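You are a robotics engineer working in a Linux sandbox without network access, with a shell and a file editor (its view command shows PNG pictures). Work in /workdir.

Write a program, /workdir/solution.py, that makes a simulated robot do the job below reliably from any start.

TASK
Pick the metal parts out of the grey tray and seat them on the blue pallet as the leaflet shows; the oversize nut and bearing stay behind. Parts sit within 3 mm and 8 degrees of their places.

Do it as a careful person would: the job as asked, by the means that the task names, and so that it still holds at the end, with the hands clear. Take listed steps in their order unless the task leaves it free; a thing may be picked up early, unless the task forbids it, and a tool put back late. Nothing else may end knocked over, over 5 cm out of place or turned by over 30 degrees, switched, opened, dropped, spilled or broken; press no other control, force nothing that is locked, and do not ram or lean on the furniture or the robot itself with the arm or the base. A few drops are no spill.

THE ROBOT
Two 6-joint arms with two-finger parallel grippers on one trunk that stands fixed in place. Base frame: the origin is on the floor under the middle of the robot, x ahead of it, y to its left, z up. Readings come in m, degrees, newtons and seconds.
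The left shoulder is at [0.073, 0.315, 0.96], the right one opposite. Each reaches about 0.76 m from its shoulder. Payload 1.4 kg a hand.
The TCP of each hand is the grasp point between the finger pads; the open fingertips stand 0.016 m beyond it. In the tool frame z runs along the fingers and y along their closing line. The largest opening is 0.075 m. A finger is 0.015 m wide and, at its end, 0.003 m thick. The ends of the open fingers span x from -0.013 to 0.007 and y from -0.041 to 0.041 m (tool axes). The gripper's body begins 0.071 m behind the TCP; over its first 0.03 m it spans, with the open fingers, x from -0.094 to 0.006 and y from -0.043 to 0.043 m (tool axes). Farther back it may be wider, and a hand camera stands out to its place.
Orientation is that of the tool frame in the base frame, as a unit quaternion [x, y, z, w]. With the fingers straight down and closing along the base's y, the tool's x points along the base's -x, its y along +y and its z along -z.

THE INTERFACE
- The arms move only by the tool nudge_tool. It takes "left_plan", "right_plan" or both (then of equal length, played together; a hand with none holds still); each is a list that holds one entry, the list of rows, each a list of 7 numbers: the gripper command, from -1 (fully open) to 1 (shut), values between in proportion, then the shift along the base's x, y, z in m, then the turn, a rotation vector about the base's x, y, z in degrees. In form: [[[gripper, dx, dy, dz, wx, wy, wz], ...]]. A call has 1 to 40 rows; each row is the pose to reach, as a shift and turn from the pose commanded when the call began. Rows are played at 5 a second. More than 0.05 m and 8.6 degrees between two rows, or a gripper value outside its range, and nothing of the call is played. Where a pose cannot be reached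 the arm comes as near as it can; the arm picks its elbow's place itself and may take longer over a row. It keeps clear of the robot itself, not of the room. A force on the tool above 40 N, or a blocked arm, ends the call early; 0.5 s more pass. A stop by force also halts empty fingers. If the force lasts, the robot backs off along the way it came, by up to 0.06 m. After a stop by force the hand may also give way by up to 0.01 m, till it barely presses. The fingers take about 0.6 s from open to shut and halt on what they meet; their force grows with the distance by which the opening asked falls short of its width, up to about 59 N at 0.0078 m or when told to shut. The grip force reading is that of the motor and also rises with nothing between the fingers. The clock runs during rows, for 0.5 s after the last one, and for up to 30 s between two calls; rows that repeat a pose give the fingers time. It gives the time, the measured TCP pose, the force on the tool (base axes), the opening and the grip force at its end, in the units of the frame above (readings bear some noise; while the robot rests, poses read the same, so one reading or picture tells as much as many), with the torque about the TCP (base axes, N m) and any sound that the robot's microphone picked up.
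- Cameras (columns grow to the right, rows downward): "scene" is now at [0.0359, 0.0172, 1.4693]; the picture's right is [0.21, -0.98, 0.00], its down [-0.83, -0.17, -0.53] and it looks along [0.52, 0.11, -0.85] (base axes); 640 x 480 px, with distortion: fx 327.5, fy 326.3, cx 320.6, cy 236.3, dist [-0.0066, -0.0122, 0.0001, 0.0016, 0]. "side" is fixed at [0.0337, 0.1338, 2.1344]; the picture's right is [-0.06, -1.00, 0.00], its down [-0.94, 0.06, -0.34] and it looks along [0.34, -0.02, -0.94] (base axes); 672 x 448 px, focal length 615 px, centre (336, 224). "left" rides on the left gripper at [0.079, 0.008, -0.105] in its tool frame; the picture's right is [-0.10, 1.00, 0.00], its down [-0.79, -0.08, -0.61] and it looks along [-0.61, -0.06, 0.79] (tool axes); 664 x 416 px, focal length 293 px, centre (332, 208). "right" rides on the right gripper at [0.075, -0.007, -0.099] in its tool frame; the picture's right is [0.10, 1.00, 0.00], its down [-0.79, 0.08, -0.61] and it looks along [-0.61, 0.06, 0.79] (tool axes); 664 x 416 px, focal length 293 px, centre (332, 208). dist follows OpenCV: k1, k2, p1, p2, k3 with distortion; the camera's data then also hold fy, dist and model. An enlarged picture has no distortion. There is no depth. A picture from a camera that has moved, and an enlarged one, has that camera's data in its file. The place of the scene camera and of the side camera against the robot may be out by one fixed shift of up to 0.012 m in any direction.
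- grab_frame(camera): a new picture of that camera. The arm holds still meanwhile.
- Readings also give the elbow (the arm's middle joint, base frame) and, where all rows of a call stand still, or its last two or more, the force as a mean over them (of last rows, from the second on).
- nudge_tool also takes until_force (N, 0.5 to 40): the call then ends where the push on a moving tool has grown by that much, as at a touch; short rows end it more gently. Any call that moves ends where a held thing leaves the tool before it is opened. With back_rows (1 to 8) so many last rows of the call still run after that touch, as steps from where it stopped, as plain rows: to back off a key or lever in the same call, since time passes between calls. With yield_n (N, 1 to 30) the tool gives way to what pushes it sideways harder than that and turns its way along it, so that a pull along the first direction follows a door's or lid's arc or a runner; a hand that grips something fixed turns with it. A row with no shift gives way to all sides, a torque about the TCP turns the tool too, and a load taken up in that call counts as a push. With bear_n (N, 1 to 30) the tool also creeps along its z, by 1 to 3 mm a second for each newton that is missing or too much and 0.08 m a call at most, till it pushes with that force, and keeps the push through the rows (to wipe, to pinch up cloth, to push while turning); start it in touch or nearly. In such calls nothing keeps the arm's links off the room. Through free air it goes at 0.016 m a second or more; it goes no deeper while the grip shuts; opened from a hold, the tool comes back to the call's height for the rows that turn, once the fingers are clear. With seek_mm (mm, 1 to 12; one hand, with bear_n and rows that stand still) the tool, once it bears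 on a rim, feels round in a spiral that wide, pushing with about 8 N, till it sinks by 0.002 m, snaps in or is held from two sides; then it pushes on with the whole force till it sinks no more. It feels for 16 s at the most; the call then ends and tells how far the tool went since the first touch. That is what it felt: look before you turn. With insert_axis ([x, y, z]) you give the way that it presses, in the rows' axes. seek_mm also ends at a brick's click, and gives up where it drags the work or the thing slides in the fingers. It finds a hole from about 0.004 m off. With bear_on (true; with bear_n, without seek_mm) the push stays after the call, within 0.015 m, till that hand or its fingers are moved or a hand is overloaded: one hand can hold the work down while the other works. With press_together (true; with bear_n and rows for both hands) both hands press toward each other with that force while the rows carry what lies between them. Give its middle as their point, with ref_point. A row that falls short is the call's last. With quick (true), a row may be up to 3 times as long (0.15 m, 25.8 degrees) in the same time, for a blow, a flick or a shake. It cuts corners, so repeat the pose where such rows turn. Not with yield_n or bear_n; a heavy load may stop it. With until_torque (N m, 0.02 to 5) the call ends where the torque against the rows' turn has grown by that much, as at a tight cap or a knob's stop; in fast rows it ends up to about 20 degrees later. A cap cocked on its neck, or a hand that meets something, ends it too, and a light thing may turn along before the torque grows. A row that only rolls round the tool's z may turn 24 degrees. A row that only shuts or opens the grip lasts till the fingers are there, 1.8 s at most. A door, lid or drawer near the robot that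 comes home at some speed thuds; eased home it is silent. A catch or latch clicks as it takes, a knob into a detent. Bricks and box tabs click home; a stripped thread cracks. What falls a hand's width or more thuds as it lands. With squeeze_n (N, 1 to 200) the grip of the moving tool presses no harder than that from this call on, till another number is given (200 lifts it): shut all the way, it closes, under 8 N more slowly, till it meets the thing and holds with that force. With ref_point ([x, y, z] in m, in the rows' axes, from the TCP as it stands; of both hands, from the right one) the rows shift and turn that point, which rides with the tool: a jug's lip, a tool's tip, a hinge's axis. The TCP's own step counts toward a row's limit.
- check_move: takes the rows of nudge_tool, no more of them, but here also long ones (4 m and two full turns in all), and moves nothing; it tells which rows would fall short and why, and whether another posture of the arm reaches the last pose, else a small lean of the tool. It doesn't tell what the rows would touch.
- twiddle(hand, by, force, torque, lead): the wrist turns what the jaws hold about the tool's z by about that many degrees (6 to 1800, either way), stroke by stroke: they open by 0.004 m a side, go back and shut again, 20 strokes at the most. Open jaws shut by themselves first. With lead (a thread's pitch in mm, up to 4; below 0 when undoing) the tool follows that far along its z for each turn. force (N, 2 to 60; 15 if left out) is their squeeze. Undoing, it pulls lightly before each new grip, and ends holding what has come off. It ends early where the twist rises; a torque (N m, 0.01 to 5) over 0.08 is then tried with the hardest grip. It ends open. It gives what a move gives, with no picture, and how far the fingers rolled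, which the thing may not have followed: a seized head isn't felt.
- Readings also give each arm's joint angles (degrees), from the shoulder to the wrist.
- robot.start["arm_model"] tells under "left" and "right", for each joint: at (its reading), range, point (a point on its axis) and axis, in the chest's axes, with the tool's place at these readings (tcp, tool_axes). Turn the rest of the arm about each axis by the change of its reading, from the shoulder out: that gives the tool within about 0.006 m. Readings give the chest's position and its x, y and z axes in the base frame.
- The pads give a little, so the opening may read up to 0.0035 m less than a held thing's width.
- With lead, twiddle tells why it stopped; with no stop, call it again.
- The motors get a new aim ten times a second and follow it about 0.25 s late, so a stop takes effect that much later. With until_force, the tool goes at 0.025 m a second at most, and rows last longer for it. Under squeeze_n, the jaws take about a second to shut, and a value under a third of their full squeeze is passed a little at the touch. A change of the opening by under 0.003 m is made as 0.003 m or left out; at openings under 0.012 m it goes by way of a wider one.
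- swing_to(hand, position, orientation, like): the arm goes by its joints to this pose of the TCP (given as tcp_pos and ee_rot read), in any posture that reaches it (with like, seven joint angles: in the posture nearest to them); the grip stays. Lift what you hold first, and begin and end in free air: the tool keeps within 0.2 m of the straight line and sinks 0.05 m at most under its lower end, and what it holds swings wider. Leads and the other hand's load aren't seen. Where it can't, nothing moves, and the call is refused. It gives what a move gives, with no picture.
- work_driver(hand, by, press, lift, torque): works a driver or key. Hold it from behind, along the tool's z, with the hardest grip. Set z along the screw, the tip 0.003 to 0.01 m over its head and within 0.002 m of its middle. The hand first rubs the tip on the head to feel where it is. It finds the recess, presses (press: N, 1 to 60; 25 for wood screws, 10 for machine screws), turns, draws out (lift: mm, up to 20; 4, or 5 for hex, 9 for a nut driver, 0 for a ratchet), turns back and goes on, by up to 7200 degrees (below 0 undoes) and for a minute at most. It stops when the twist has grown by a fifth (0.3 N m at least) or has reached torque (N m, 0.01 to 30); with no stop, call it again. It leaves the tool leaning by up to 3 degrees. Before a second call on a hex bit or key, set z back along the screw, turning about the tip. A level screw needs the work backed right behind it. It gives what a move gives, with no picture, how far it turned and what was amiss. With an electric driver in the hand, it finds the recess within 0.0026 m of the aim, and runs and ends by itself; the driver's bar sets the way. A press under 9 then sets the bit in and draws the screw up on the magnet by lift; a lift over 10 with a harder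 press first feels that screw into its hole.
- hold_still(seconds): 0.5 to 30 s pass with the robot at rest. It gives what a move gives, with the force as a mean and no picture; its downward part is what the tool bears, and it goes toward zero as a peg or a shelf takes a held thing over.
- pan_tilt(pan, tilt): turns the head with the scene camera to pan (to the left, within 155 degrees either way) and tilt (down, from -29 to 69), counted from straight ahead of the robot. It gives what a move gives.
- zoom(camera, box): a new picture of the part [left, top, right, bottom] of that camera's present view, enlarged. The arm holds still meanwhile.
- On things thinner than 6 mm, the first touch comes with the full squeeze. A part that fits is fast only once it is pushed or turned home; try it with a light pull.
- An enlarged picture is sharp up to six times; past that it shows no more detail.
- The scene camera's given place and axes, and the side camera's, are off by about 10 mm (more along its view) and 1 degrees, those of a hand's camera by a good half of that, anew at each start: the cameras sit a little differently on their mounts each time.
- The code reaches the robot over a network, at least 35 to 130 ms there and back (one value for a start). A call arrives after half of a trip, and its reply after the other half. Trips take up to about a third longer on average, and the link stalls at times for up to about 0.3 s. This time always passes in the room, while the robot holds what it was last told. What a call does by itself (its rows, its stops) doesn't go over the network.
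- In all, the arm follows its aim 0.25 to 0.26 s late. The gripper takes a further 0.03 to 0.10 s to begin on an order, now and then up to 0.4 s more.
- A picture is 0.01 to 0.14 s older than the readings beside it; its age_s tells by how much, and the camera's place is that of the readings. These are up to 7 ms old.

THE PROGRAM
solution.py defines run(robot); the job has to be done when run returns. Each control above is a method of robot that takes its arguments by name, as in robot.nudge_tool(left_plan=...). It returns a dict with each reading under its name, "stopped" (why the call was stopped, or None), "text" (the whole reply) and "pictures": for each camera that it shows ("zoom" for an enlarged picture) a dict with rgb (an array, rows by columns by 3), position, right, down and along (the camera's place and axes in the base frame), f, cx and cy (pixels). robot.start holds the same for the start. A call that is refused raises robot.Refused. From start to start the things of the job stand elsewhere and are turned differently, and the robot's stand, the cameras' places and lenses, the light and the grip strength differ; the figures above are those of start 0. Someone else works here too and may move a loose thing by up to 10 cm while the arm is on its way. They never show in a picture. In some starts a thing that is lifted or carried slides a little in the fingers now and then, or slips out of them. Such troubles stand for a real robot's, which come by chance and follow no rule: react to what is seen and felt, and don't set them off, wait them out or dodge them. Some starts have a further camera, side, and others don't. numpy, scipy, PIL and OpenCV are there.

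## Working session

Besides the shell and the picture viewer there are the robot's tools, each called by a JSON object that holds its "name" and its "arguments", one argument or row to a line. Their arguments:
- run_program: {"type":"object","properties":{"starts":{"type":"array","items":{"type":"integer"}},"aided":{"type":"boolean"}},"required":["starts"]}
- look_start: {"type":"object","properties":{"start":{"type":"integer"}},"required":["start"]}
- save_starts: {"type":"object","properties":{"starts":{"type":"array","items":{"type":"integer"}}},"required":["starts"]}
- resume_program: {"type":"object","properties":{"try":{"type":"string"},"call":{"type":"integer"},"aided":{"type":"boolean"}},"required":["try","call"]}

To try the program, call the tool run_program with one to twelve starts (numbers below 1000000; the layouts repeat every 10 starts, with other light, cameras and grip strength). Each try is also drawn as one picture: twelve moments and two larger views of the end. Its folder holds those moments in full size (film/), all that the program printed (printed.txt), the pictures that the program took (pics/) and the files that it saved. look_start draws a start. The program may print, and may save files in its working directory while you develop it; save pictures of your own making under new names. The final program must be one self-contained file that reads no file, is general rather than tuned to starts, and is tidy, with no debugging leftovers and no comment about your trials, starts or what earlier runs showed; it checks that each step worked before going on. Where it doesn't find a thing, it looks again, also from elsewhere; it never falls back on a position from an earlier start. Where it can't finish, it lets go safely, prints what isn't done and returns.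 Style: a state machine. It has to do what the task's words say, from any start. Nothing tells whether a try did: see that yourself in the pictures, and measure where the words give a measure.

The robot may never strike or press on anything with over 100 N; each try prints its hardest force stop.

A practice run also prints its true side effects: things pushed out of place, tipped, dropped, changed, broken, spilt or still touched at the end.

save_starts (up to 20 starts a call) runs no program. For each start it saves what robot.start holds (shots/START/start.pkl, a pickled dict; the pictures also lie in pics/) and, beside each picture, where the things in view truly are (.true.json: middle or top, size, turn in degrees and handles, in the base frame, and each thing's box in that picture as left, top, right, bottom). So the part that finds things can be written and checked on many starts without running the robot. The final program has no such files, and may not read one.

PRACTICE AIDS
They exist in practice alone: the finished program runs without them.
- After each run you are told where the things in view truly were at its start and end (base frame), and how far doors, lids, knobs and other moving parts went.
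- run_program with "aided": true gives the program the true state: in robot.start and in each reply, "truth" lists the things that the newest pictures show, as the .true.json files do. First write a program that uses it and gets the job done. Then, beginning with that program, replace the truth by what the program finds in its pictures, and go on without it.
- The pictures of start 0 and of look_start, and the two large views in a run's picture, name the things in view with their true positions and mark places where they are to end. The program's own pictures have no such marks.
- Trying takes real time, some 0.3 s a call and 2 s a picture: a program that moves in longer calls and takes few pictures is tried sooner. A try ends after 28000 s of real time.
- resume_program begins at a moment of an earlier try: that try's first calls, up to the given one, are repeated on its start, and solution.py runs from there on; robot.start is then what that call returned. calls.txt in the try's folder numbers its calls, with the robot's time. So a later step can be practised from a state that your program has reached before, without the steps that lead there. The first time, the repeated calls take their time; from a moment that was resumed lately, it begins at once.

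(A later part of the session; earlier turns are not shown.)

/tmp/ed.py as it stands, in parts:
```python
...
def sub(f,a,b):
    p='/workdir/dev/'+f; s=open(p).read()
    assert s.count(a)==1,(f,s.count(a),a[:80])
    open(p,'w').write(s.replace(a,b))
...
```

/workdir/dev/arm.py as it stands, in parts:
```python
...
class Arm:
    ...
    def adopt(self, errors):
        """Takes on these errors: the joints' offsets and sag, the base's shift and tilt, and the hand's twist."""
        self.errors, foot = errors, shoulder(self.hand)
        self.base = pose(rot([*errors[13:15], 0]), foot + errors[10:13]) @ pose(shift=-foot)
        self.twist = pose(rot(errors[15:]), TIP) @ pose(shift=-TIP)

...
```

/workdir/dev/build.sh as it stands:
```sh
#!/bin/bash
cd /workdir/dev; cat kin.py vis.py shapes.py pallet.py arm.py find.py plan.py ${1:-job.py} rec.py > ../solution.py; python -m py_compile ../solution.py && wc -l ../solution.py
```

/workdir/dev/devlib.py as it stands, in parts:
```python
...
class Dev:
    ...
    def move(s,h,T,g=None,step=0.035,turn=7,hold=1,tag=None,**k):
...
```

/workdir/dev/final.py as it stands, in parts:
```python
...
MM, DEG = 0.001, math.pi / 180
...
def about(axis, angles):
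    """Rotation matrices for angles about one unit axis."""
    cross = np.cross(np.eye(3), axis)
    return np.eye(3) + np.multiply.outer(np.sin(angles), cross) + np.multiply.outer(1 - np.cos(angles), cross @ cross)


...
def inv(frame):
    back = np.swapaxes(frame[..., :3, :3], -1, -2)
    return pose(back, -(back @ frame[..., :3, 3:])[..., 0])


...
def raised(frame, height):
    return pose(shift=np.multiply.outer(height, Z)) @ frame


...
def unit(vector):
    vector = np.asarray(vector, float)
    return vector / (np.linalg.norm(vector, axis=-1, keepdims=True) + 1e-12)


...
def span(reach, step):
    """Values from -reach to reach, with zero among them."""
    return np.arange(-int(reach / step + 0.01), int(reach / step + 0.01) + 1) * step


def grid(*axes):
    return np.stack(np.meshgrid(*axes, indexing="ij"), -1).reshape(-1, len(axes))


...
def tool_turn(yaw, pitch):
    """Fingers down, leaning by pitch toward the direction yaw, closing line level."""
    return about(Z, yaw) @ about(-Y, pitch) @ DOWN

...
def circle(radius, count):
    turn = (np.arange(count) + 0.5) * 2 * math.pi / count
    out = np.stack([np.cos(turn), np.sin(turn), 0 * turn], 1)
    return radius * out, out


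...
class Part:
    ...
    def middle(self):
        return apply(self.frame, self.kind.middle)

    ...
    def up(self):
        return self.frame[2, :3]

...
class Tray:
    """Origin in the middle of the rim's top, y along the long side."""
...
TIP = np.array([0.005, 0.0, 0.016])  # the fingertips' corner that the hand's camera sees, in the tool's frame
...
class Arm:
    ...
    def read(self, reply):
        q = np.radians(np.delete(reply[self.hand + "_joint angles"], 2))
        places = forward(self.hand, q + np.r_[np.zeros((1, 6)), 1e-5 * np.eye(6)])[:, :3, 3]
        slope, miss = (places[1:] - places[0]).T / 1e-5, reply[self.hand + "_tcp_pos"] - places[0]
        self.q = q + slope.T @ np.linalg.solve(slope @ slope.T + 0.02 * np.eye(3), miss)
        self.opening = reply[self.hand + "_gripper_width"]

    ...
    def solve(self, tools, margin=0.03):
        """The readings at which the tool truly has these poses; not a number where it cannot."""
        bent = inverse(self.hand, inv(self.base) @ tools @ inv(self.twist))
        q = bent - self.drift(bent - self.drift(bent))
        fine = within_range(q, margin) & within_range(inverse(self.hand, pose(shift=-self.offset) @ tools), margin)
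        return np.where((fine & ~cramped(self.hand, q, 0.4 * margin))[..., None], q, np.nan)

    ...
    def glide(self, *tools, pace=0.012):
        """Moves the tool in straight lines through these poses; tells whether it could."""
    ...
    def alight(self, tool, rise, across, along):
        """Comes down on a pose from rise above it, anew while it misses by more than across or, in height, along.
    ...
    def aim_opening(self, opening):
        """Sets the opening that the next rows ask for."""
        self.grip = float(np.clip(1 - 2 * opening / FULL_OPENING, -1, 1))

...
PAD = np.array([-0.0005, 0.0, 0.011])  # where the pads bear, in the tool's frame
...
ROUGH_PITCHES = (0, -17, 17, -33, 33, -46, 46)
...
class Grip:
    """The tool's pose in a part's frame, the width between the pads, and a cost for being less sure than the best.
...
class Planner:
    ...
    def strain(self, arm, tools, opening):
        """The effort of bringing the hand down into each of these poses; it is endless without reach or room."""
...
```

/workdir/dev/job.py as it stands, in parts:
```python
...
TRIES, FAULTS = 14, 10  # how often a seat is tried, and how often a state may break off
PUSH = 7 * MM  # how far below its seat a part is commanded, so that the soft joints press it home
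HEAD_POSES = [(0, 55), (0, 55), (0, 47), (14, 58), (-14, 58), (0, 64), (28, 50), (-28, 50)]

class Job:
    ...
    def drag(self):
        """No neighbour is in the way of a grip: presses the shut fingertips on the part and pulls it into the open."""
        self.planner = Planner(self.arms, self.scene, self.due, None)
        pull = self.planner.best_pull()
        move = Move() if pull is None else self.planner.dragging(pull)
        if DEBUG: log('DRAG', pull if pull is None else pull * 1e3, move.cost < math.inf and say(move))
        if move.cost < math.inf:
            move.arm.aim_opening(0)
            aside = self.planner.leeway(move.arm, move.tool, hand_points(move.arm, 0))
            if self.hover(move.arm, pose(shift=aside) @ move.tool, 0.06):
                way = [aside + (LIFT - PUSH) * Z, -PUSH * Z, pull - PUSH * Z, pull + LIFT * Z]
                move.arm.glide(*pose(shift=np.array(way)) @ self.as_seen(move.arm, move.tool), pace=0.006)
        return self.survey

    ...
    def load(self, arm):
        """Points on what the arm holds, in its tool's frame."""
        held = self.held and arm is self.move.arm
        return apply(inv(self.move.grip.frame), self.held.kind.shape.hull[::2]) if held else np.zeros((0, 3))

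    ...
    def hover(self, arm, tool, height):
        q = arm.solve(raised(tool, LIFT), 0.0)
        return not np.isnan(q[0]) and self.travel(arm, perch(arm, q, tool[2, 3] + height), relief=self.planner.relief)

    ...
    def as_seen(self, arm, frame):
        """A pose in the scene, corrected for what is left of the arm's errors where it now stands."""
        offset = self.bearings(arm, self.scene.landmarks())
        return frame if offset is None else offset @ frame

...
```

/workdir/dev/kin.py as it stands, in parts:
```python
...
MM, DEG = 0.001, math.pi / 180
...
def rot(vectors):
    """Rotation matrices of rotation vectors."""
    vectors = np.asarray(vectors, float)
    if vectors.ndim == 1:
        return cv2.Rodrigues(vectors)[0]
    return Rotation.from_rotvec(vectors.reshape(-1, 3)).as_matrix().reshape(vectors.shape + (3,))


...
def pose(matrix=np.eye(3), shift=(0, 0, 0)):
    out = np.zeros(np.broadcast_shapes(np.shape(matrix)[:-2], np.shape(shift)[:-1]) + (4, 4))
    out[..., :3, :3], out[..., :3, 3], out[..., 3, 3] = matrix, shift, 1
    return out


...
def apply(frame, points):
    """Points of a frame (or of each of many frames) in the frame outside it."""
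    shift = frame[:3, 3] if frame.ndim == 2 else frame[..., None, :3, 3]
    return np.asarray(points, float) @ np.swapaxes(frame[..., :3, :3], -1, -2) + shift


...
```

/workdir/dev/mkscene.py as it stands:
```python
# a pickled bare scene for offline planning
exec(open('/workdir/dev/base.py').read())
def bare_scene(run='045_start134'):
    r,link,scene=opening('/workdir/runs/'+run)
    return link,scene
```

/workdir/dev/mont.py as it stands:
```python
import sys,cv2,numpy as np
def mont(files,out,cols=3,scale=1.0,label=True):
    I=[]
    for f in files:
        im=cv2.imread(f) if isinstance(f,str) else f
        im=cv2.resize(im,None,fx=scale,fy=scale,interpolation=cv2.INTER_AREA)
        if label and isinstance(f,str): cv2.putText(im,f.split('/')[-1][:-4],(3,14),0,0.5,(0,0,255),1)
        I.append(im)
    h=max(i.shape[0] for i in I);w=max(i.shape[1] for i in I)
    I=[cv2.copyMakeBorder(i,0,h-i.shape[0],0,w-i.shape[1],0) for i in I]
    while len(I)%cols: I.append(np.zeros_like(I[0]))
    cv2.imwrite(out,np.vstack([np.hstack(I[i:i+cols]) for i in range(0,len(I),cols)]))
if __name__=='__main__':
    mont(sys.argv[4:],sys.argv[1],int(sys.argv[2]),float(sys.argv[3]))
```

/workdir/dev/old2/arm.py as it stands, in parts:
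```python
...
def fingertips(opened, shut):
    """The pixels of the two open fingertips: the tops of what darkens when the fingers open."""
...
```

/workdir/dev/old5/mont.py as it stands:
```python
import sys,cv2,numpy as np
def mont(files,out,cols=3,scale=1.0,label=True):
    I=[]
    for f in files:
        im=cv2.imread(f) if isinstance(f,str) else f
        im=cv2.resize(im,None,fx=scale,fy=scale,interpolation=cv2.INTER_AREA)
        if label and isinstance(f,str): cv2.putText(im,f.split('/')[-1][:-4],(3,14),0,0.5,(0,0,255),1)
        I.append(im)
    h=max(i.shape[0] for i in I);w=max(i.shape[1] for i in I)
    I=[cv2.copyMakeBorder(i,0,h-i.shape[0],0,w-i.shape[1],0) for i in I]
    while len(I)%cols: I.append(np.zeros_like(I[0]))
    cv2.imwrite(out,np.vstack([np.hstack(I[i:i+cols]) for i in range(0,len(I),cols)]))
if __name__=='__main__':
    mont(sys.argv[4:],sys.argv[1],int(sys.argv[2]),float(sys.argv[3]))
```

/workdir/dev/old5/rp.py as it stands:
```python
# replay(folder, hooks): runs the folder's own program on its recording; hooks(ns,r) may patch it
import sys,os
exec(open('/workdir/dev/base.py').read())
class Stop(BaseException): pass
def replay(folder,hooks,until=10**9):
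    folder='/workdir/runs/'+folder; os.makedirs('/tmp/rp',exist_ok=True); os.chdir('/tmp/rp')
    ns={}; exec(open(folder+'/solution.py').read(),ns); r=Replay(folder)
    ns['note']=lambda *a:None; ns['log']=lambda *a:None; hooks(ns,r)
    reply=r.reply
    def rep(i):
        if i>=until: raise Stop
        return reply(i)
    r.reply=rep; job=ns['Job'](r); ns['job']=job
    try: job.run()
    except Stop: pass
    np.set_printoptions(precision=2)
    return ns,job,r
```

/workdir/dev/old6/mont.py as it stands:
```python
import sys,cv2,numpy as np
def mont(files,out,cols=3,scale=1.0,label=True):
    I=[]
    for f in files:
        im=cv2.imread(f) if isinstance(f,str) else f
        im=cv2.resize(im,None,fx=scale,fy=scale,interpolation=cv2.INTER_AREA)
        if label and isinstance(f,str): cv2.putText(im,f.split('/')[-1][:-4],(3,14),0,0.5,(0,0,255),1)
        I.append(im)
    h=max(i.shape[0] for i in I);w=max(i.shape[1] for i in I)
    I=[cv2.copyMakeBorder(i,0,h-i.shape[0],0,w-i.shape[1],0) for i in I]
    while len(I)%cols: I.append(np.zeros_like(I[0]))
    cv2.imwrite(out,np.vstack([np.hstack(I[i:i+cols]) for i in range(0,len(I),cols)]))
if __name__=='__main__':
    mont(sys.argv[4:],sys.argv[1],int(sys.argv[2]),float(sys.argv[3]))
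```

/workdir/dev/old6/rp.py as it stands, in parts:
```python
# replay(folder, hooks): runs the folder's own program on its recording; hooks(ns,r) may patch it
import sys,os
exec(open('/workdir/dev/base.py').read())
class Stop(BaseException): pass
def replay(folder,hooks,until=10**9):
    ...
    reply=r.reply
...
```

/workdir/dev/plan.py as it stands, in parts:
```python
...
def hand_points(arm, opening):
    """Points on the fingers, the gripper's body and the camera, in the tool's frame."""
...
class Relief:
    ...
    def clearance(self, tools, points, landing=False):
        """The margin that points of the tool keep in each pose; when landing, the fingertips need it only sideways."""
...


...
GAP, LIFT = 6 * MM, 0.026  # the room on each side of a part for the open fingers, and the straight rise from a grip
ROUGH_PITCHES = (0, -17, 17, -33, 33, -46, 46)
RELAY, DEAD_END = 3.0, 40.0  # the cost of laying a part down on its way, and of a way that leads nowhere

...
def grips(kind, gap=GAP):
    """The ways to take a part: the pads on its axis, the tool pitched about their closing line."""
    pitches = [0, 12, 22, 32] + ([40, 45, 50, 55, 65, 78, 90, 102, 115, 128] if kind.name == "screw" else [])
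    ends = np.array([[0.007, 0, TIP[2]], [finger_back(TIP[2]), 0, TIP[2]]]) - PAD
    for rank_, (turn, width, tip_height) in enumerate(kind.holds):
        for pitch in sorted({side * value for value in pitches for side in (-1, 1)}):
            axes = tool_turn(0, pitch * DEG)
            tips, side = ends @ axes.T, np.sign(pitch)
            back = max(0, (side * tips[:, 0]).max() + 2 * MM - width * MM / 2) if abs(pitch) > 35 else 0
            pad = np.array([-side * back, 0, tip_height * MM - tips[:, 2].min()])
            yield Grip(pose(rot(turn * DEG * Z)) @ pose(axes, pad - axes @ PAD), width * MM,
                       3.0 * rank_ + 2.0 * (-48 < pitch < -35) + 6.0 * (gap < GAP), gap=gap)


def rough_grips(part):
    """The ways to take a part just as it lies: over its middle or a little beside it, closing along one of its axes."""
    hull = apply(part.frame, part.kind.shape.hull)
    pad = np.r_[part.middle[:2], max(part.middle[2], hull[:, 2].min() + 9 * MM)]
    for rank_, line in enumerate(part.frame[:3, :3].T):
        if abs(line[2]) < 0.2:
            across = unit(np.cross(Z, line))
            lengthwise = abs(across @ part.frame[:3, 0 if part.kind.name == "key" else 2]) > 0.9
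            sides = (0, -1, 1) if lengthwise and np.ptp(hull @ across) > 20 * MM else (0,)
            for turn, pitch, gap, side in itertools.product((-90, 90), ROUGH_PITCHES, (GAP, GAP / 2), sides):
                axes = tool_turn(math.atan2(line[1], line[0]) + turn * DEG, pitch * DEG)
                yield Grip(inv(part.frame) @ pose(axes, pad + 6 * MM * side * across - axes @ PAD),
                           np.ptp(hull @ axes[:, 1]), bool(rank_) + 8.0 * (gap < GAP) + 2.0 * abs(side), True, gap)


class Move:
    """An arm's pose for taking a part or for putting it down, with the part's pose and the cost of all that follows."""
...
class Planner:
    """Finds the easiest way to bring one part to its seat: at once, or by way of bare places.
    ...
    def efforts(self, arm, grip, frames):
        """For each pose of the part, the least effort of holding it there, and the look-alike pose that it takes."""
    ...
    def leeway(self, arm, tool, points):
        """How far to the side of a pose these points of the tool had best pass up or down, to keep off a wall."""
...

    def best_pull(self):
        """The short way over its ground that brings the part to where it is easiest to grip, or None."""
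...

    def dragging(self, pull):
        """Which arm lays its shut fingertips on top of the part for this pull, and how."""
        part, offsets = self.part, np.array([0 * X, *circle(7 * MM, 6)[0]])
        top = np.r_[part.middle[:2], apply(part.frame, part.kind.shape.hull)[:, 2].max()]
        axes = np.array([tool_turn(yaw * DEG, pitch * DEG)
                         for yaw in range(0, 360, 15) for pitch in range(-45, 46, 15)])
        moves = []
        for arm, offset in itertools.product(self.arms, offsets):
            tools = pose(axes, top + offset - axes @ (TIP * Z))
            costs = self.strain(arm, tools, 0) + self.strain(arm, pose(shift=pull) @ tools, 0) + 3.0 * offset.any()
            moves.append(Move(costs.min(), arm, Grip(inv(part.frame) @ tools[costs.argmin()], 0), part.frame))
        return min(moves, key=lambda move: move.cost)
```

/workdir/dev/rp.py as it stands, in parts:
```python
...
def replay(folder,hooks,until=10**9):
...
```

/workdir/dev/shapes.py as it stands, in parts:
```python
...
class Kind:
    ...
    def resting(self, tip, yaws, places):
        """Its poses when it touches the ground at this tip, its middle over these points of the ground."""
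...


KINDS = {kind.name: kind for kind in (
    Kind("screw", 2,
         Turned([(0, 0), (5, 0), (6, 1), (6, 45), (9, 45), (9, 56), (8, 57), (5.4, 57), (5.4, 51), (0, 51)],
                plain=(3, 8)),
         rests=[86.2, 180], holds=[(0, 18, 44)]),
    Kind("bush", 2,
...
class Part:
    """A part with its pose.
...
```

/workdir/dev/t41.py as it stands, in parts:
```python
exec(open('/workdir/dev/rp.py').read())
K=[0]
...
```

```bash
cd /workdir/dev; export OMP_NUM_THREADS=1; python lg.py 045_start133 100 260 | cut -c1-260 | head -30; cat > c133.py <<'E'
exec(open('/workdir/dev/rp.py').read())
got={}
def hooks(ns,r):
    J=ns['Job']; old=J.drag
    def drag(self):
        got['job']=self; raise Stop
    J.drag=drag
ns,job,r=replay('045_start133',hooks)
p=job.due; T=job.scene.tray.frame
print(r.i,p.kind.name,'in tray frame',(inv(T)@p.frame)[:3,3]*1e3,(inv(T)@p.frame)[:3,2],'half foam',np.array(Tray.FOAM)*500,'world',p.middle)
pickle.dump(dict(T=T,pal=job.scene.pallet.frame,parts=[(q.kind.name,q.frame,q is p) for q in job.scene.parts],arms=[(a.errors,a.mount,a.offset) for a in job.arms],h=(job.scene.table.height,job.scene.foam.height,job.scene.deck.height)),open('/tmp/s133.pkl','wb'))
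E
time python c133.py
```

```text
== 045_start133
|lose| |LOST screw 0.0 [ 397.7 -507.3 850.3]| 
113 screw R12.7 a102 t15 j-18 @0.47,-0.09,0.80 P.87 T.83 . g16.8 > R12.6 a102 t15 j-95 @0.52,-0.10,0.80 P.83 d-1 
134 screw R6.9 a-54 t31 j93 @0.52,-0.10,0.80 P.81 T.61 . g16.4 > R3.5 a-54 t-55 j51 seat H.80 P.84 H.80 P.80 ..... i1 
163 screw 1 NONE |make_room| 
163 collar R4.5 a21 t21 j-65 @0.56,-0.09,0.80 P.87 T.76 .. g30.4 > R3.4 a21 t21 j8 @0.48,-0.06,0.80 P.84 d-1 
186 screw 1 NONE |make_room| |drag| 
186 DRAG [-6.8 34.3 0. ] R2.2 a77 t-15 j-100 @0.59,-0.12,0.80 P.90 
198 screw 1 NONE |make_room| |drag| 
198 DRAG [ 6.8 34.3 0. ] R2.2 a77 t-15 j-100 @0.59,-0.12,0.80 P.89 
210 screw 1 NONE |make_room| |drag| 
210 DRAG [ 6.8 34.3 0. ] R2.2 a77 t-15 j-100 @0.59,-0.12,0.80 P.89 
222 screw 1 NONE |make_room| |drag| 
222 DRAG [-29.1 19.4 0. ] R4.6 a-71 t15 j25 @0.59,-0.13,0.80 P.84 
232 bush R0.3 a0 t0 j-101 @0.49,0.00,0.80 P.85 T.80 . g20.7 > R0.0 a0 t0 j-9 seat H.55 P.76 H.61 P.77 . i-1 
257 bush L3.9 a11 t11 j20 @0.56,0.17,0.80 P.88 T.87
186 screw in tray frame [ 103.1  -163.57  -47.17] [-0.99 -0.14  0.07] half foam [131.65 181.05] world [ 0.56 -0.13  0.8 ]
real	0m46.929s
user	0m46.554s
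sys	0m0.352s
```

```bash
cd /workdir/dev; export OMP_NUM_THREADS=1; mkdir -p old11; cp kin.py vis.py shapes.py pallet.py arm.py find.py plan.py job.py old11/; cat > wall1.py <<'E'
import sys
exec(open('/workdir/dev/base.py').read())
if len(sys.argv)>1 and sys.argv[1]!='-': exec(open(sys.argv[1]).read())
exec(open("/workdir/dev/mkscene.py").read()); link,scene=bare_scene()
cals,L=pickle.load(open('/tmp/cals.pkl','rb')); S=pickle.load(open('/tmp/s133.pkl','rb'))
scene.lumps=[]; scene.tall[:]=0
def best(part):
    scene.parts=[part]; seat=next(s for s in scene.pallet.seats if s.kind is part.kind)
    P=Planner(link.arms,scene,part,seat); out=(math.inf,None)
    for arm,grip in itertools.product(link.arms,[*P.grips,*rough_grips(part),*grips(part.kind,GAP/2)]):
        c,f=P.efforts(arm,grip,part.frame[None])
        if c[0]+grip.cost<out[0]: out=(c[0]+grip.cost,arm.hand,f[0]@grip.frame,grip.width)
    return out
keep=scene.table.height,scene.foam.height,scene.deck.height,scene.tray.frame.copy(),scene.pallet.frame.copy()
scene.table.height,scene.foam.height,scene.deck.height=S['h']; scene.tray.frame=S['T']; scene.pallet.frame=S['pal']
for a,(e,m,o) in zip(link.arms,S['arms']): a.adopt(e); a.mount=m; a.offset=o
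print('133',best(Part(KINDS['screw'],[f for k,f,d in S['parts'] if d][0],scene.foam)))
scene.table.height,scene.foam.height,scene.deck.height,scene.tray.frame,scene.pallet.frame=keep
dice=np.random.default_rng(0); res=collections.defaultdict(list); half=np.array(Tray.FOAM)/2
for n in range(int(sys.argv[2]) if len(sys.argv)>2 else 400):
    x,y,yaw,tx,ty,tyaw=L[n%10]
    for a,(e,m,o) in zip(link.arms,cals[dice.integers(len(cals))]): a.adopt(e); a.mount=m; a.offset=o
    scene.tray.frame=pose(rot(tyaw*DEG*Z),[tx,ty,scene.tray.frame[2,3]]); scene.pallet.frame=pose(rot(yaw*DEG*Z),[x,y,scene.deck.height])
    name,tip=[('screw',86.2),('screw',86.2),('bush',100.3),('collar',0),('collar',90),('pulley',127),('bearing',0),('nut',0),('key',0),('bush',0),('pulley',0)][n%11]
    kind=KINDS[name]; wall=dice.integers(4); ax=wall%2; sg=1-2*(wall//2)
    turn=dice.uniform(0,7) if dice.uniform()<.5 else (ax*math.pi/2+dice.integers(2)*math.pi+dice.normal(0,.12))
    F=kind.resting(tip*DEG,turn,np.array([0,0,-Tray.DEPTH])); H=apply(F,kind.shape.hull)
    sh=np.zeros(3); sh[ax]=sg*(half[ax]-(H[:,ax]*sg).max()-max(0,dice.uniform(-.004,.01))); o=1-ax
    sh[o]=dice.uniform(-half[o]-H[:,o].min(),half[o]-H[:,o].max())
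    b=best(Part(kind,scene.tray.frame@pose(shift=sh)@F,scene.foam))
    res[name,tip].append(b[0]<math.inf); res['wall',['far','left','near','right'][wall]].append(b[0]<math.inf)
for k in sorted(res,key=str): print(k,sum(res[k]),'/',len(res[k]))
E
time python wall1.py - 440
```

```text
133 (inf, None)
('bearing', 0) 37 / 40
('bush', 0) 37 / 40
('bush', 100.3) 35 / 40
('collar', 0) 36 / 40
('collar', 90) 33 / 40
('key', 0) 33 / 40
('nut', 0) 32 / 40
('pulley', 0) 40 / 40
('pulley', 127) 5 / 40
('screw', 86.2) 56 / 80
('wall', 'far') 80 / 106
('wall', 'left') 87 / 115
('wall', 'near') 91 / 109
('wall', 'right') 86 / 110
real	2m44.131s
user	2m41.557s
sys	0m3.059s
```

```bash
cd /workdir/dev; export OMP_NUM_THREADS=1; grep -l LOST ../runs/0[23]*/log.txt | while read f; do grep -q DROP $f || echo -n "$(basename $(dirname $f)):$(grep -c LOST $f) "; done; echo; for f in ../runs/0[23]*/log.txt; do grep -q DROP $f || echo; done | wc -l; grep -h -B1 -A8 "DRAG" ../runs/0*/log.txt | grep -E "DRAG" | wc -l; grep -l DRAG ../runs/*/log.txt
cat > /tmp/v1.py <<'E'
def rough_grips(part):
    hull = apply(part.frame, part.kind.shape.hull)
    pad = np.r_[part.middle[:2], max(part.middle[2], hull[:, 2].min() + 9 * MM)]
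    for rank_, line in enumerate(part.frame[:3, :3].T):
        if abs(line[2]) < 0.2:
            across = unit(np.cross(Z, line))
            lengthwise = abs(across @ part.frame[:3, 0 if part.kind.name == "key" else 2]) > 0.9
            aside = 6 * MM if lengthwise and np.ptp(hull @ across) > 20 * MM else 4 * MM
            for turn, pitch, gap, side in itertools.product((-90, 90), ROUGH_PITCHES, (GAP, GAP / 2), (0,-1,1)):
                axes = tool_turn(math.atan2(line[1], line[0]) + turn * DEG, pitch * DEG)
                yield Grip(inv(part.frame) @ pose(axes, pad + aside * side * across - axes @ PAD),
                           np.ptp(hull @ axes[:, 1]), bool(rank_) + 8.0 * (gap < GAP) + 2.0 * abs(side), True, gap)
E
time python wall1.py /tmp/v1.py 440
```

```text
026_start60:1 027_start76:1 027_start79:1 028_start84:1 
78
11
../runs/037_start103/log.txt
../runs/041_start122/log.txt
../runs/045_start133/log.txt
../runs/045_start137/log.txt
../runs/045_start141/log.txt
133 (inf, None)
('bearing', 0) 37 / 40
('bush', 0) 37 / 40
('bush', 100.3) 35 / 40
('collar', 0) 36 / 40
('collar', 90) 33 / 40
('key', 0) 33 / 40
('nut', 0) 32 / 40
('pulley', 0) 40 / 40
('pulley', 127) 5 / 40
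('screw', 86.2) 56 / 80
('wall', 'far') 80 / 106
('wall', 'left') 87 / 115
('wall', 'near') 91 / 109
('wall', 'right') 86 / 110
real	2m43.652s
user	2m41.220s
sys	0m2.819s
```

```bash
cd /workdir/dev; export OMP_NUM_THREADS=1; python - <<'E'
s=open('wall1.py').read().split('\n'); s[2],s[3]=s[3],s[2]; open('wall1.py','w').write('\n'.join(s))
E
cat /tmp/v1.py > /tmp/v2.py; cat >> /tmp/v2.py <<'E'
def efforts(self, arm, grip, frames):
        turns = self.part.kind.turns
        rises = (frames[:, 2, :3] @ (turns @ grip.frame)[:, :3, :3]).transpose(1, 0, 2)
        index = np.nonzero((rises[..., 2] < -0.5) & (np.abs(rises[..., 1]) < (0.28 if grip.rough else 0.13)))
        costs = np.full(rises.shape[:2], math.inf)
        costs[index] = self.strain(arm, frames[index[0]] @ (turns @ grip.frame)[index[1]], grip.opening)
        return costs.min(1), frames @ turns[costs.argmin(1)]
Planner.efforts=efforts
E
(python wall1.py /tmp/v1.py 440 > /tmp/w1.txt &  python wall1.py /tmp/v2.py 440 > /tmp/w2.txt; wait); cat /tmp/w1.txt /tmp/w2.txt; for r in 037_start103 041_start122 045_start137 045_start141; do echo $r; python lg.py $r | grep -A1 -E "DRAG" | cut -c1-150; done
```

```text
133 (inf, None)
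('bearing', 0) 38 / 40
('bush', 0) 38 / 40
('bush', 100.3) 35 / 40
('collar', 0) 38 / 40
('collar', 90) 34 / 40
('key', 0) 33 / 40
('nut', 0) 36 / 40
('pulley', 0) 40 / 40
('pulley', 127) 6 / 40
('screw', 86.2) 64 / 80
('wall', 'far') 83 / 106
('wall', 'left') 93 / 115
('wall', 'near') 95 / 109
('wall', 'right') 91 / 110
133 (inf, None)
('bearing', 0) 38 / 40
('bush', 0) 38 / 40
('bush', 100.3) 36 / 40
('collar', 0) 38 / 40
('collar', 90) 36 / 40
('key', 0) 33 / 40
('nut', 0) 36 / 40
('pulley', 0) 40 / 40
('pulley', 127) 12 / 40
('screw', 86.2) 69 / 80
('wall', 'far') 88 / 106
('wall', 'left') 98 / 115
('wall', 'near') 95 / 109
('wall', 'right') 95 / 110
037_start103
149 DRAG [ 29.1 -19.4 0. ] R1.0 a-14 t-14 j83 @0.48,-0.18,0.75 P.77 |swept table ('key', 18) 0.21 [ 494.3 -196.4 758.4]| |sits key 0.38 2.08 1.0 1.44 
175 key R12.4 a-11 t-11 j70 @0.50,-0.19,0.75 P.76 T.66 . g55.1 > R4.3 a-11 t-11 j0 seat |ROUTE LACKS 0.57| H.76[1 -0 -2 -0 -4 0] P.86 > R7.0 a-15 t-15
041_start122
127 DRAG [ 33.3 -49.9 0. ] L13.2 a-100 t0 j-9 @0.37,0.08,0.82 P.81 |swept tray ('bush', 25) 0.13 [373.8 71.2 811.5]| |sits bush 0.06 0.36 0.65 2.85 8.
162 bush L22.4 a-117 t-16 j37 @0.37,0.07,0.82 ROUGH100 P.82 T.51 m[-10 8 44] |swept tray ('bush', 24) 0.13 [373.8 71.2 811.5]| |sits bush 0.08 0.34 0.
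045_start137
148 DRAG [ -6.8 -34.3 0. ] R1.0 a-95 t-15 j79 @0.47,-0.21,0.76 P.76 |swept table None 0.0 [ 473. -206.7 767. ]| |sits screw 0.02 0.09 1.0 4.74 3.34| |
172 screw R17.6 a-45 t41 j-31 @0.51,-0.17,0.76 P.50 P.49 T.64[0 6 0] m[4 -0 8] m[4 -0 5] m[4 -0 5] .. g16.6 |ASIDE [ -4.6 -11.1 0. ]| > R2.9 a-45 t-45
045_start141
634 DRAG [ 6.8 -34.3 0. ] R0.2 a0 t0 j-73 @0.52,-0.32,0.78 P.72 |swept pallet ('key', 29) 0.72 [ 516.8 -326.6 785.2]| 
643 key R11.4 a-11 t17 j-71 @0.52,-0.32,0.78 P.71 T.87[-3 2 6] . g55.0 > R4.4 a-11 t-12 j90 seat H.71[2 -0 -1 0 -6 -0] P.76 H.79 P.80 .. i2 w1 |finish
```

```bash
cd /workdir/dev; export OMP_NUM_THREADS=1; cat ed.py; cat > /tmp/e.py <<'E'
from ed import *
sub('plan.py','''ROUGH_PITCHES = (0, -17, 17, -33, 33, -46, 46)
''','''PUSH = 7 * MM  # how far below a touch the tool is commanded, so that the soft joints press
PITCHES, FAR_PITCHES, ROUGH_PITCHES = (0, 12, 22, 32), (38, 44, 50), (0, -17, 17, -33, 33, -46, 46)
''')
sub('job.py','''PUSH = 7 * MM  # how far below its seat a part is commanded, so that the soft joints press it home
''','')
sub('plan.py','''    """The ways to take a part: the pads on its axis, the tool pitched about their closing line."""
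    pitches = [0, 12, 22, 32] + ([40, 45, 50, 55, 65, 78, 90, 102, 115, 128] if kind.name == "screw" else [])
''','''    """The ways to take a part: the pads on its axis, the tool pitched about their closing line.

    The far pitches bring the hand's camera near the ground, so they are kept for what lies beyond the others' reach.
    """
    pitches = PITCHES + ((40, 45, 50, 55, 65, 78, 90, 102, 115, 128) if kind.name == "screw" else ())
    costs = {side * pitch: 2.0 * (-48 < side * pitch < -35) for pitch in pitches for side in (-1, 1)}
    costs.update({pitch: (pitch - 26) / 4 for pitch in FAR_PITCHES if kind.name != "screw"})
''')
sub('plan.py','''        for pitch in sorted({side * value for value in pitches for side in (-1, 1)}):
''','''        for pitch, cost in sorted(costs.items()):
''')
sub('plan.py','''3.0 * rank_ + 2.0 * (-48 < pitch < -35) + 6.0 * (gap < GAP), gap=gap)''','''cost + 3.0 * rank_ + 6.0 * (gap < GAP), gap=gap)''')
sub('plan.py','''            sides = (0, -1, 1) if lengthwise and np.ptp(hull @ across) > 20 * MM else (0,)
            for turn, pitch, gap, side in itertools.product((-90, 90), ROUGH_PITCHES, (GAP, GAP / 2), sides):
''','''            aside = across * (6 * MM if lengthwise and np.ptp(hull @ across) > 20 * MM else 3.5 * MM)
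            for turn, pitch, gap, side in itertools.product((-90, 90), ROUGH_PITCHES, (GAP, GAP / 2), (0, -1, 1)):
''')
sub('plan.py','pad + 6 * MM * side * across - axes @ PAD','pad + side * aside - axes @ PAD')
s=open('plan.py').read(); i=s.index('    def dragging')
open('plan.py','w').write(s[:i]+'''    def dragging(self, pull):
        """Which arm presses its shut fingertips down for this pull, and how: on the part, or behind one that rolls."""
        part, hull = self.part, apply(self.part.frame, self.part.kind.shape.hull)
        if part.kind.sides or abs(part.up[2]) > 0.7:
            top = np.r_[part.middle[:2], hull[:, 2].max() - PUSH]
            places = [(top + offset, 3.0 * offset.any()) for offset in (0 * X, *circle(7 * MM, 6)[0])]
        else:
            backs = np.arange(((part.middle - hull) @ unit(pull)).max() + 5 * MM, 0, -2 * MM)
            places = [(part.middle - back * unit(pull) - 2 * MM * Z, 4.0 * rank_) for rank_, back in enumerate(backs)]
        axes = np.array([tool_turn(yaw, pitch) @ about(X, roll) for yaw, pitch, roll
                         in grid(np.arange(0, 360, 15), span(45, 15), span(20, 20)) * DEG])
        moves = []
        for arm, (place, cost) in itertools.product(self.arms, places):
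            tools = pose(axes, place - axes @ (TIP * Z))
            costs = self.strain(arm, tools, 0) + self.strain(arm, pose(shift=pull) @ tools, 0) + cost
            moves.append(Move(costs.min(), arm, Grip(inv(part.frame) @ tools[costs.argmin()], 0), part.frame))
        return min(moves, key=lambda move: move.cost)
''')
sub('job.py','''        """No neighbour is in the way of a grip: presses the shut fingertips on the part and pulls it into the open."""''','''        """No neighbour is in the way of a grip: pulls the part into the open with the shut fingertips."""''')
sub('job.py','''            move.arm.aim_opening(0)
            aside = self.planner.leeway(move.arm, move.tool, hand_points(move.arm, 0))
            if self.hover(move.arm, pose(shift=aside) @ move.tool, 0.06):
                way = [aside + (LIFT - PUSH) * Z, -PUSH * Z, pull - PUSH * Z, pull + LIFT * Z]
                move.arm.glide(*pose(shift=np.array(way)) @ self.as_seen(move.arm, move.tool), pace=0.006)
''','''            arm, top = move.arm, apply(self.due.frame, self.due.kind.shape.hull)[:, 2].max()
            rise = top + 4 * MM - apply(move.tool, TIP * Z)[2]
            arm.aim_opening(0)
            aside = self.planner.leeway(arm, raised(move.tool, rise), hand_points(arm, 0))
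            if self.hover(arm, pose(shift=aside) @ move.tool, rise + 0.06):
                tool = self.as_seen(arm, move.tool)
                arm.glide(pose(shift=aside + (rise + LIFT) * Z) @ tool)
                aim = arm.alight(raised(tool, rise), 0.01, 1.5 * MM, 3 * MM)
                if aim is not None:
                    arm.glide(*pose(shift=np.array([-rise * Z, pull - rise * Z, pull + 0.01 * Z])) @ aim, pace=0.006)
''')
E
PYTHONPATH=. python /tmp/e.py; grep -n "def drag" -A22 job.py; cat > c133b.py <<'E'
exec(open("/workdir/dev/mkscene.py").read()); link,scene=bare_scene()
S=pickle.load(open('/tmp/s133.pkl','rb')); scene.lumps=[]; scene.tall[:]=0
scene.table.height,scene.foam.height,scene.deck.height=S['h']; scene.tray.frame=S['T']; scene.pallet.frame=S['pal']
for a,(e,m,o) in zip(link.arms,S['arms']): a.adopt(e); a.mount=m; a.offset=o
scene.parts=[Part(KINDS[k],f,scene.foam) for k,f,d in S['parts']]; part=[p for p,(k,f,d) in zip(scene.parts,S['parts']) if d][0]
P=Planner(link.arms,scene,part,None); t=time.time(); pull=P.best_pull(); print(pull*1e3,time.time()-t); m=P.dragging(pull); print(m.cost,m.arm.hand,time.time()-t)
print((apply(m.tool,TIP*Z)-part.middle)*1e3,m.tool[:3,:3],m.arm.solve(m.tool)/DEG,P.relief.clearance(m.tool[None],hand_points(m.arm,0),True))
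E
python c133b.py; sed -n '160,166p' ../runs/045_start133/calls.txt; grep -n "^1[56][0-9] " ../runs/045_start133/log.txt | tail -12
```

```text
import sys
def sub(f,a,b):
    p='/workdir/dev/'+f; s=open(p).read()
    assert s.count(a)==1,(f,s.count(a),a[:80])
    open(p,'w').write(s.replace(a,b))
def between(f,a,z,b):
    """replace from the start of a up to (not including) z; z=None: to the end"""
    p='/workdir/dev/'+f; s=open(p).read()
    assert s.count(a)==1,(f,s.count(a),a[:80])
    i=s.index(a); j=len(s) if z is None else s.index(z,i+1)
    open(p,'w').write(s[:i]+b+s[j:])
131:    def drag(self):
132-        """No neighbour is in the way of a grip: pulls the part into the open with the shut fingertips."""
133-        self.planner = Planner(self.arms, self.scene, self.due, None)
134-        pull = self.planner.best_pull()
135-        move = Move() if pull is None else self.planner.dragging(pull)
136-        if DEBUG: log('DRAG', pull if pull is None else pull * 1e3, move.cost < math.inf and say(move))
137-        if move.cost < math.inf:
138-            arm, top = move.arm, apply(self.due.frame, self.due.kind.shape.hull)[:, 2].max()
139-            rise = top + 4 * MM - apply(move.tool, TIP * Z)[2]
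140-            arm.aim_opening(0)
141-            aside = self.planner.leeway(arm, raised(move.tool, rise), hand_points(arm, 0))
142-            if self.hover(arm, pose(shift=aside) @ move.tool, rise + 0.06):
143-                tool = self.as_seen(arm, move.tool)
144-                arm.glide(pose(shift=aside + (rise + LIFT) * Z) @ tool)
145-                aim = arm.alight(raised(tool, rise), 0.01, 1.5 * MM, 3 * MM)
146-                if aim is not None:
147-                    arm.glide(*pose(shift=np.array([-rise * Z, pull - rise * Z, pull + 0.01 * Z])) @ aim, pace=0.006)
148-        return self.survey
149-
150-    def search(self):
151-        """Looks for missing parts on the tray's rim; then with the hands' cameras along its walls and on the pallet."""
152-        self.searched, wanted = True, self.scene.missing()
153-        self.scene.look_on_rim()
[-6.83 34.33  0.  ] 0.9686849117279053
17.74033850048728 right 1.1408908367156982
[ 1.42 -7.15 -2.  ] [[-0.87  0.17  0.47]
 [ 0.    0.94 -0.34]
 [-0.5  -0.3  -0.81]] [ 29.42  51.45  68.86  40.15 123.76  34.74] [0.]
160 348.4 s swing_to
161 348.5 s grab_frame
162 348.6 s zoom
163 348.9 s zoom
164 358.1 s nudge_tool
165 359.3 s nudge_tool
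166 359.4 s grab_frame
81:155 in [-0.2 -0.9  0.6]
82:155 back_off
83:158 survey
84:163 choose
85:163 screw 1 NONE
86:163 make_room
87:163 collar R4.5 a21 t21 j6=-65 w32 @0.56,-0.09,0.80
88:163 take
89:166   pallet  0.87 [-3.6 -1.1 -0.6  0.1 -0.  -0. ] 1116.9
90:167   take collar 0.76 [-0.2  0.   0.2]
91:168 miss [-1.8 -0.7 -4.6]
92:169 miss [ 0.7 -0.9  0.4]
```

```bash
cd /workdir/dev; cat > /tmp/e.py <<'E'
from ed import *
sub('job.py','''                    arm.glide(*pose(shift=np.array([-rise * Z, pull - rise * Z, pull + 0.01 * Z])) @ aim, pace=0.006)
''','''                    arm.glide(raised(aim, -rise), pose(shift=pull - rise * Z) @ aim, pace=0.006)
                arm.glide(raised(arm.tool(), rise + LIFT))
''')
E
PYTHONPATH=. python /tmp/e.py; sed -i 's/^LIMIT=.*/LIMIT=220/; s/^FILLED=.*/FILLED={3:1,8:8}/' rec.py; ./build.sh
```

```text
2393 ../solution.py
```

{"name": "resume_program", "arguments": {
  "try": "046_start144",
  "call": 516,
  "aided": true
}}

```text
start 144: the program ran to its end; ended at 1298 s after 224 calls; force stops 0; side effects: none; picture: runs/049_start144/film.png
truly, at the start (base frame, m): kit pallet middle [0.517, -0.282, 0.761], turned 170.0 degrees; cap screw middle [0.533, 0.283, 0.812], turned 4.0 degrees; cap screw middle [0.513, 0.058, 0.812], turned -18.0 degrees; bronze bush middle [0.609, 0.29, 0.817], turned -94.0 degrees; bronze bush middle [0.523, 0.132, 0.817], turned -94.0 degrees; shaft collar middle [0.588, 0.031, 0.811], turned 106.0 degrees; shaft collar middle [0.456, 0.173, 0.811], turned -19.0 degrees; toothed pulley middle [0.522, 0.204, 0.817], turned -94.0 degrees; ball bearing middle [0.455, 0.239, 0.811], turned -94.0 degrees; steel nut middle [0.603, 0.16, 0.811], turned -80.0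 degrees; steel nut middle [0.453, 0.303, 0.811], turned -53.0 degrees; parallel key middle [0.598, 0.221, 0.81], turned -32.0 degrees; parallel key middle [0.443, 0.049, 0.81], turned 10.0 degrees; oversize nut middle [0.438, 0.116, 0.813], turned -74.0 degrees; oversize bearing middle [0.585, 0.097, 0.811], turned -94.0 degrees; grey picking tray middle [0.518, 0.168, 0.799], turned -4.0 degrees
truly, at the end (base frame, m): kit pallet middle [0.551, -0.223, 0.761], turned 171.0 degrees; cap screw middle [0.637, -0.292, 0.775], turned 106.0 degrees; cap screw middle [0.582, -0.282, 0.775], turned 53.0 degrees; bronze bush middle [0.451, -0.262, 0.777], turned -106.0 degrees; bronze bush middle [0.513, -0.272, 0.777], turned -174.0 degrees; shaft collar middle [0.591, -0.229, 0.772], turned -97.0 degrees; shaft collar middle [0.646, -0.238, 0.772], turned -119.0 degrees; toothed pulley middle [0.525, -0.22, 0.778], turned -91.0 degrees; ball bearing middle [0.46, -0.211, 0.767], turned -160.0 degrees; steel nut middle [0.605, -0.177, 0.766], turned -69.0 degrees; steel nut middle [0.657, -0.185, 0.766], turned 170.0 degrees; parallel key middle [0.382, -0.128, 0.746], turned -61.0 degrees; parallel key middle [0.542, -0.168, 0.767], turned -9.0 degrees
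LIMIT
real 300 cpu 51
```

{"name": "resume_program", "arguments": {
  "try": "045_start133",
  "call": 160,
  "aided": true
}}

```text
start 133: the program ran to its end; ended at 761 s after 224 calls; force stops 0; side effects: kit collar is still touched; picture: runs/050_start133/film.png
truly, at the start (base frame, m): kit pallet middle [0.433, -0.393, 0.761], turned 93.0 degrees; cap screw middle [0.474, 0.161, 0.812], turned 9.0 degrees; cap screw middle [0.472, -0.065, 0.812], turned -14.0 degrees; bronze bush middle [0.549, 0.174, 0.817], turned -90.0 degrees; bronze bush middle [0.477, 0.01, 0.817], turned -90.0 degrees; shaft collar middle [0.549, -0.086, 0.811], turned 110.0 degrees; shaft collar middle [0.406, 0.045, 0.811], turned -15.0 degrees; toothed pulley middle [0.47, 0.082, 0.817], turned -90.0 degrees; ball bearing middle [0.4, 0.111, 0.811], turned -90.0 degrees; steel nut middle [0.554, 0.044, 0.811], turned -76.0 degrees; steel nut middle [0.393, 0.175, 0.811], turned -49.0 degrees; parallel key middle [0.544, 0.104, 0.81], turned -28.0 degrees; parallel key middle [0.403, -0.079, 0.81], turned 14.0 degrees; oversize nut middle [0.393, -0.013, 0.813], turned -70.0 degrees; oversize bearing middle [0.541, -0.02, 0.811], turned -90.0 degrees; grey picking tray middle [0.468, 0.046, 0.799], turned 0.0 degrees
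truly, at the end (base frame, m): kit pallet middle [0.433, -0.393, 0.761], turned 93.0 degrees; cap screw middle [0.382, -0.435, 0.775], turned 178.0 degrees; cap screw middle [0.385, -0.491, 0.775], turned 53.0 degrees; bronze bush middle [0.374, -0.304, 0.777], turned 107.0 degrees; bronze bush middle [0.377, -0.366, 0.777], turned 121.0 degrees; shaft collar middle [0.438, -0.49, 0.909], turned -32.0 degrees; shaft collar middle [0.406, 0.045, 0.811], turned -15.0 degrees; toothed pulley middle [0.47, 0.082, 0.817], turned -90.0 degrees; ball bearing middle [0.4, 0.111, 0.811], turned -90.0 degrees; steel nut middle [0.554, 0.044, 0.811], turned -76.0 degrees; steel nut middle [0.393, 0.175, 0.811], turned -49.0 degrees; parallel key middle [0.544, 0.104, 0.81], turned -28.0 degrees; parallel key middle [0.403, -0.079, 0.81], turned 14.0 degrees; leaflet middle [0.776, -0.373, 0.873], turned -101.0 degrees
LIMIT
real 339 cpu 46
```

```bash
cd /workdir/dev; python lg.py 049_start144,050_start133 | cut -c1-330; python mont.py /tmp/b49.png 4 0.5 $(ls ../runs/049_start144/n*.jpg | sed -n '17,32p')
```

```text
== 049_start144
|calibrate| P.89[-2 -3 -9 -3 -0 -5] P.88[-8 -2 -3 -0 1 -0] P.88 P.88 P.88 P.74 P.80 P.76 P.38[-5 7 32 3 2 -2] P.79[1 -3 8 3 2 -0] P.82[1 -6 -2 -0 0 -0] P.81[-5 4 -3 1 0 0] P.76 P.90 P.90 P.88 
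71 nut L9.0 a0 t0 j-44 @0.45,0.30,0.80 P.91 T.81 . g23.0 > L9.0 a0 t0 j-75 @0.46,0.16,0.80 P.84 d-1 
91 nut R5.8 a38 t37 j-26 @0.46,0.16,0.80 P.81[-5 1 2 -0 0 0] T.76 .. g23.0 > R1.3 a38 t37 j16 seat |SETTLE False [-0. 0. -2.7 1.4 0. 0. ]| H.85 P.21 P.75[-31 5 -6 -0 -3 1] H.91 P.70[16 -7 10 2 3 -0] ..... i4 w2 
123 nut L6.3 a21 t21 j-1 @0.61,0.16,0.80 P.80 T.86 . g23.0 > L5.8 a21 t21 j15 @0.38,-0.15,0.74 P.87 d-1 |SETTLE False [ 0.1 0.9 -2.8 1.6 -0.1 0.3]| 
146 nut R1.9 a32 t32 j7 @0.38,-0.15,0.74 P.75 T.82 ... g22.7 > R1.0 a32 t32 j-39 seat H.93 P.82 H.85 P.68 ..... i1 
176 key R1.2 a21 t22 j29 @0.44,0.05,0.80 P.86 T.90 . g18.8 > R0.8 a21 t21 j22 seat H.61 P.81 H.85 P.82 . i0 
202 key L5.0 a21 t21 j-19 @0.60,0.22,0.80 P.87 T.92 . g18.8 > L4.5 a21 t21 j-1 @0.38,-0.13,0.74 P.81 d2
== 050_start133
|calibrate| P.88[1 -8 -12 0 -0 2] P.91 P.86 P.87 P.90 P.50[15 -0 -11 1 -3 4] P.86[-0 15 -22 4 0 5] P.85 P.83 P.83 P.90 P.90 P.91 
72 screw 1 NONE |make_room| 
72 collar R4.5 a21 t22 j-63 @0.56,-0.09,0.80 P.83 T.76 . g30.4 > R3.4 a21 t21 j8 @0.48,-0.06,0.80 P.84 d-1 
95 screw 1 NONE |make_room| |drag| 
95 DRAG [-6.8 34.3 0. ] R17.7 a-62 t35 j35 @0.59,-0.12,0.80 P.87 .. 
109 screw R7.5 a-50 t36 j44 @0.59,-0.10,0.80 P.81 T.67 . g16.4 > R4.7 a-50 t-49 j99 seat H.73 P.85 H.79 P.85 ..... i-1 
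138 bush R0.4 a0 t0 j-107 @0.49,0.00,0.80 P.85 T.81 . g21.1 > R0.0 a0 t0 j-9 seat H.63 P.75 H.62 P.77 . i-0 
164 bush L3.8 a11 t11 j10 @0.56,0.17,0.80 P.84 T.87 . g20.7 > L3.4 a11 t11 j2 @0.48,0.02,0.80 P.84 d-0 
185 bush R0.3 a0 t0 j-105 @0.48,0.02,0.80 P.83 T.81 . g21.1 > R0.0 a0 t0 j-12 seat H.57 P.72 H.60 P.75 .. i0 
212 collar R0.0 a0 t0 j-31 @0.48,-0.06,0.80 P.87 T.74 . g30.4 > R0.0 a0 t0 j-10 seat
```

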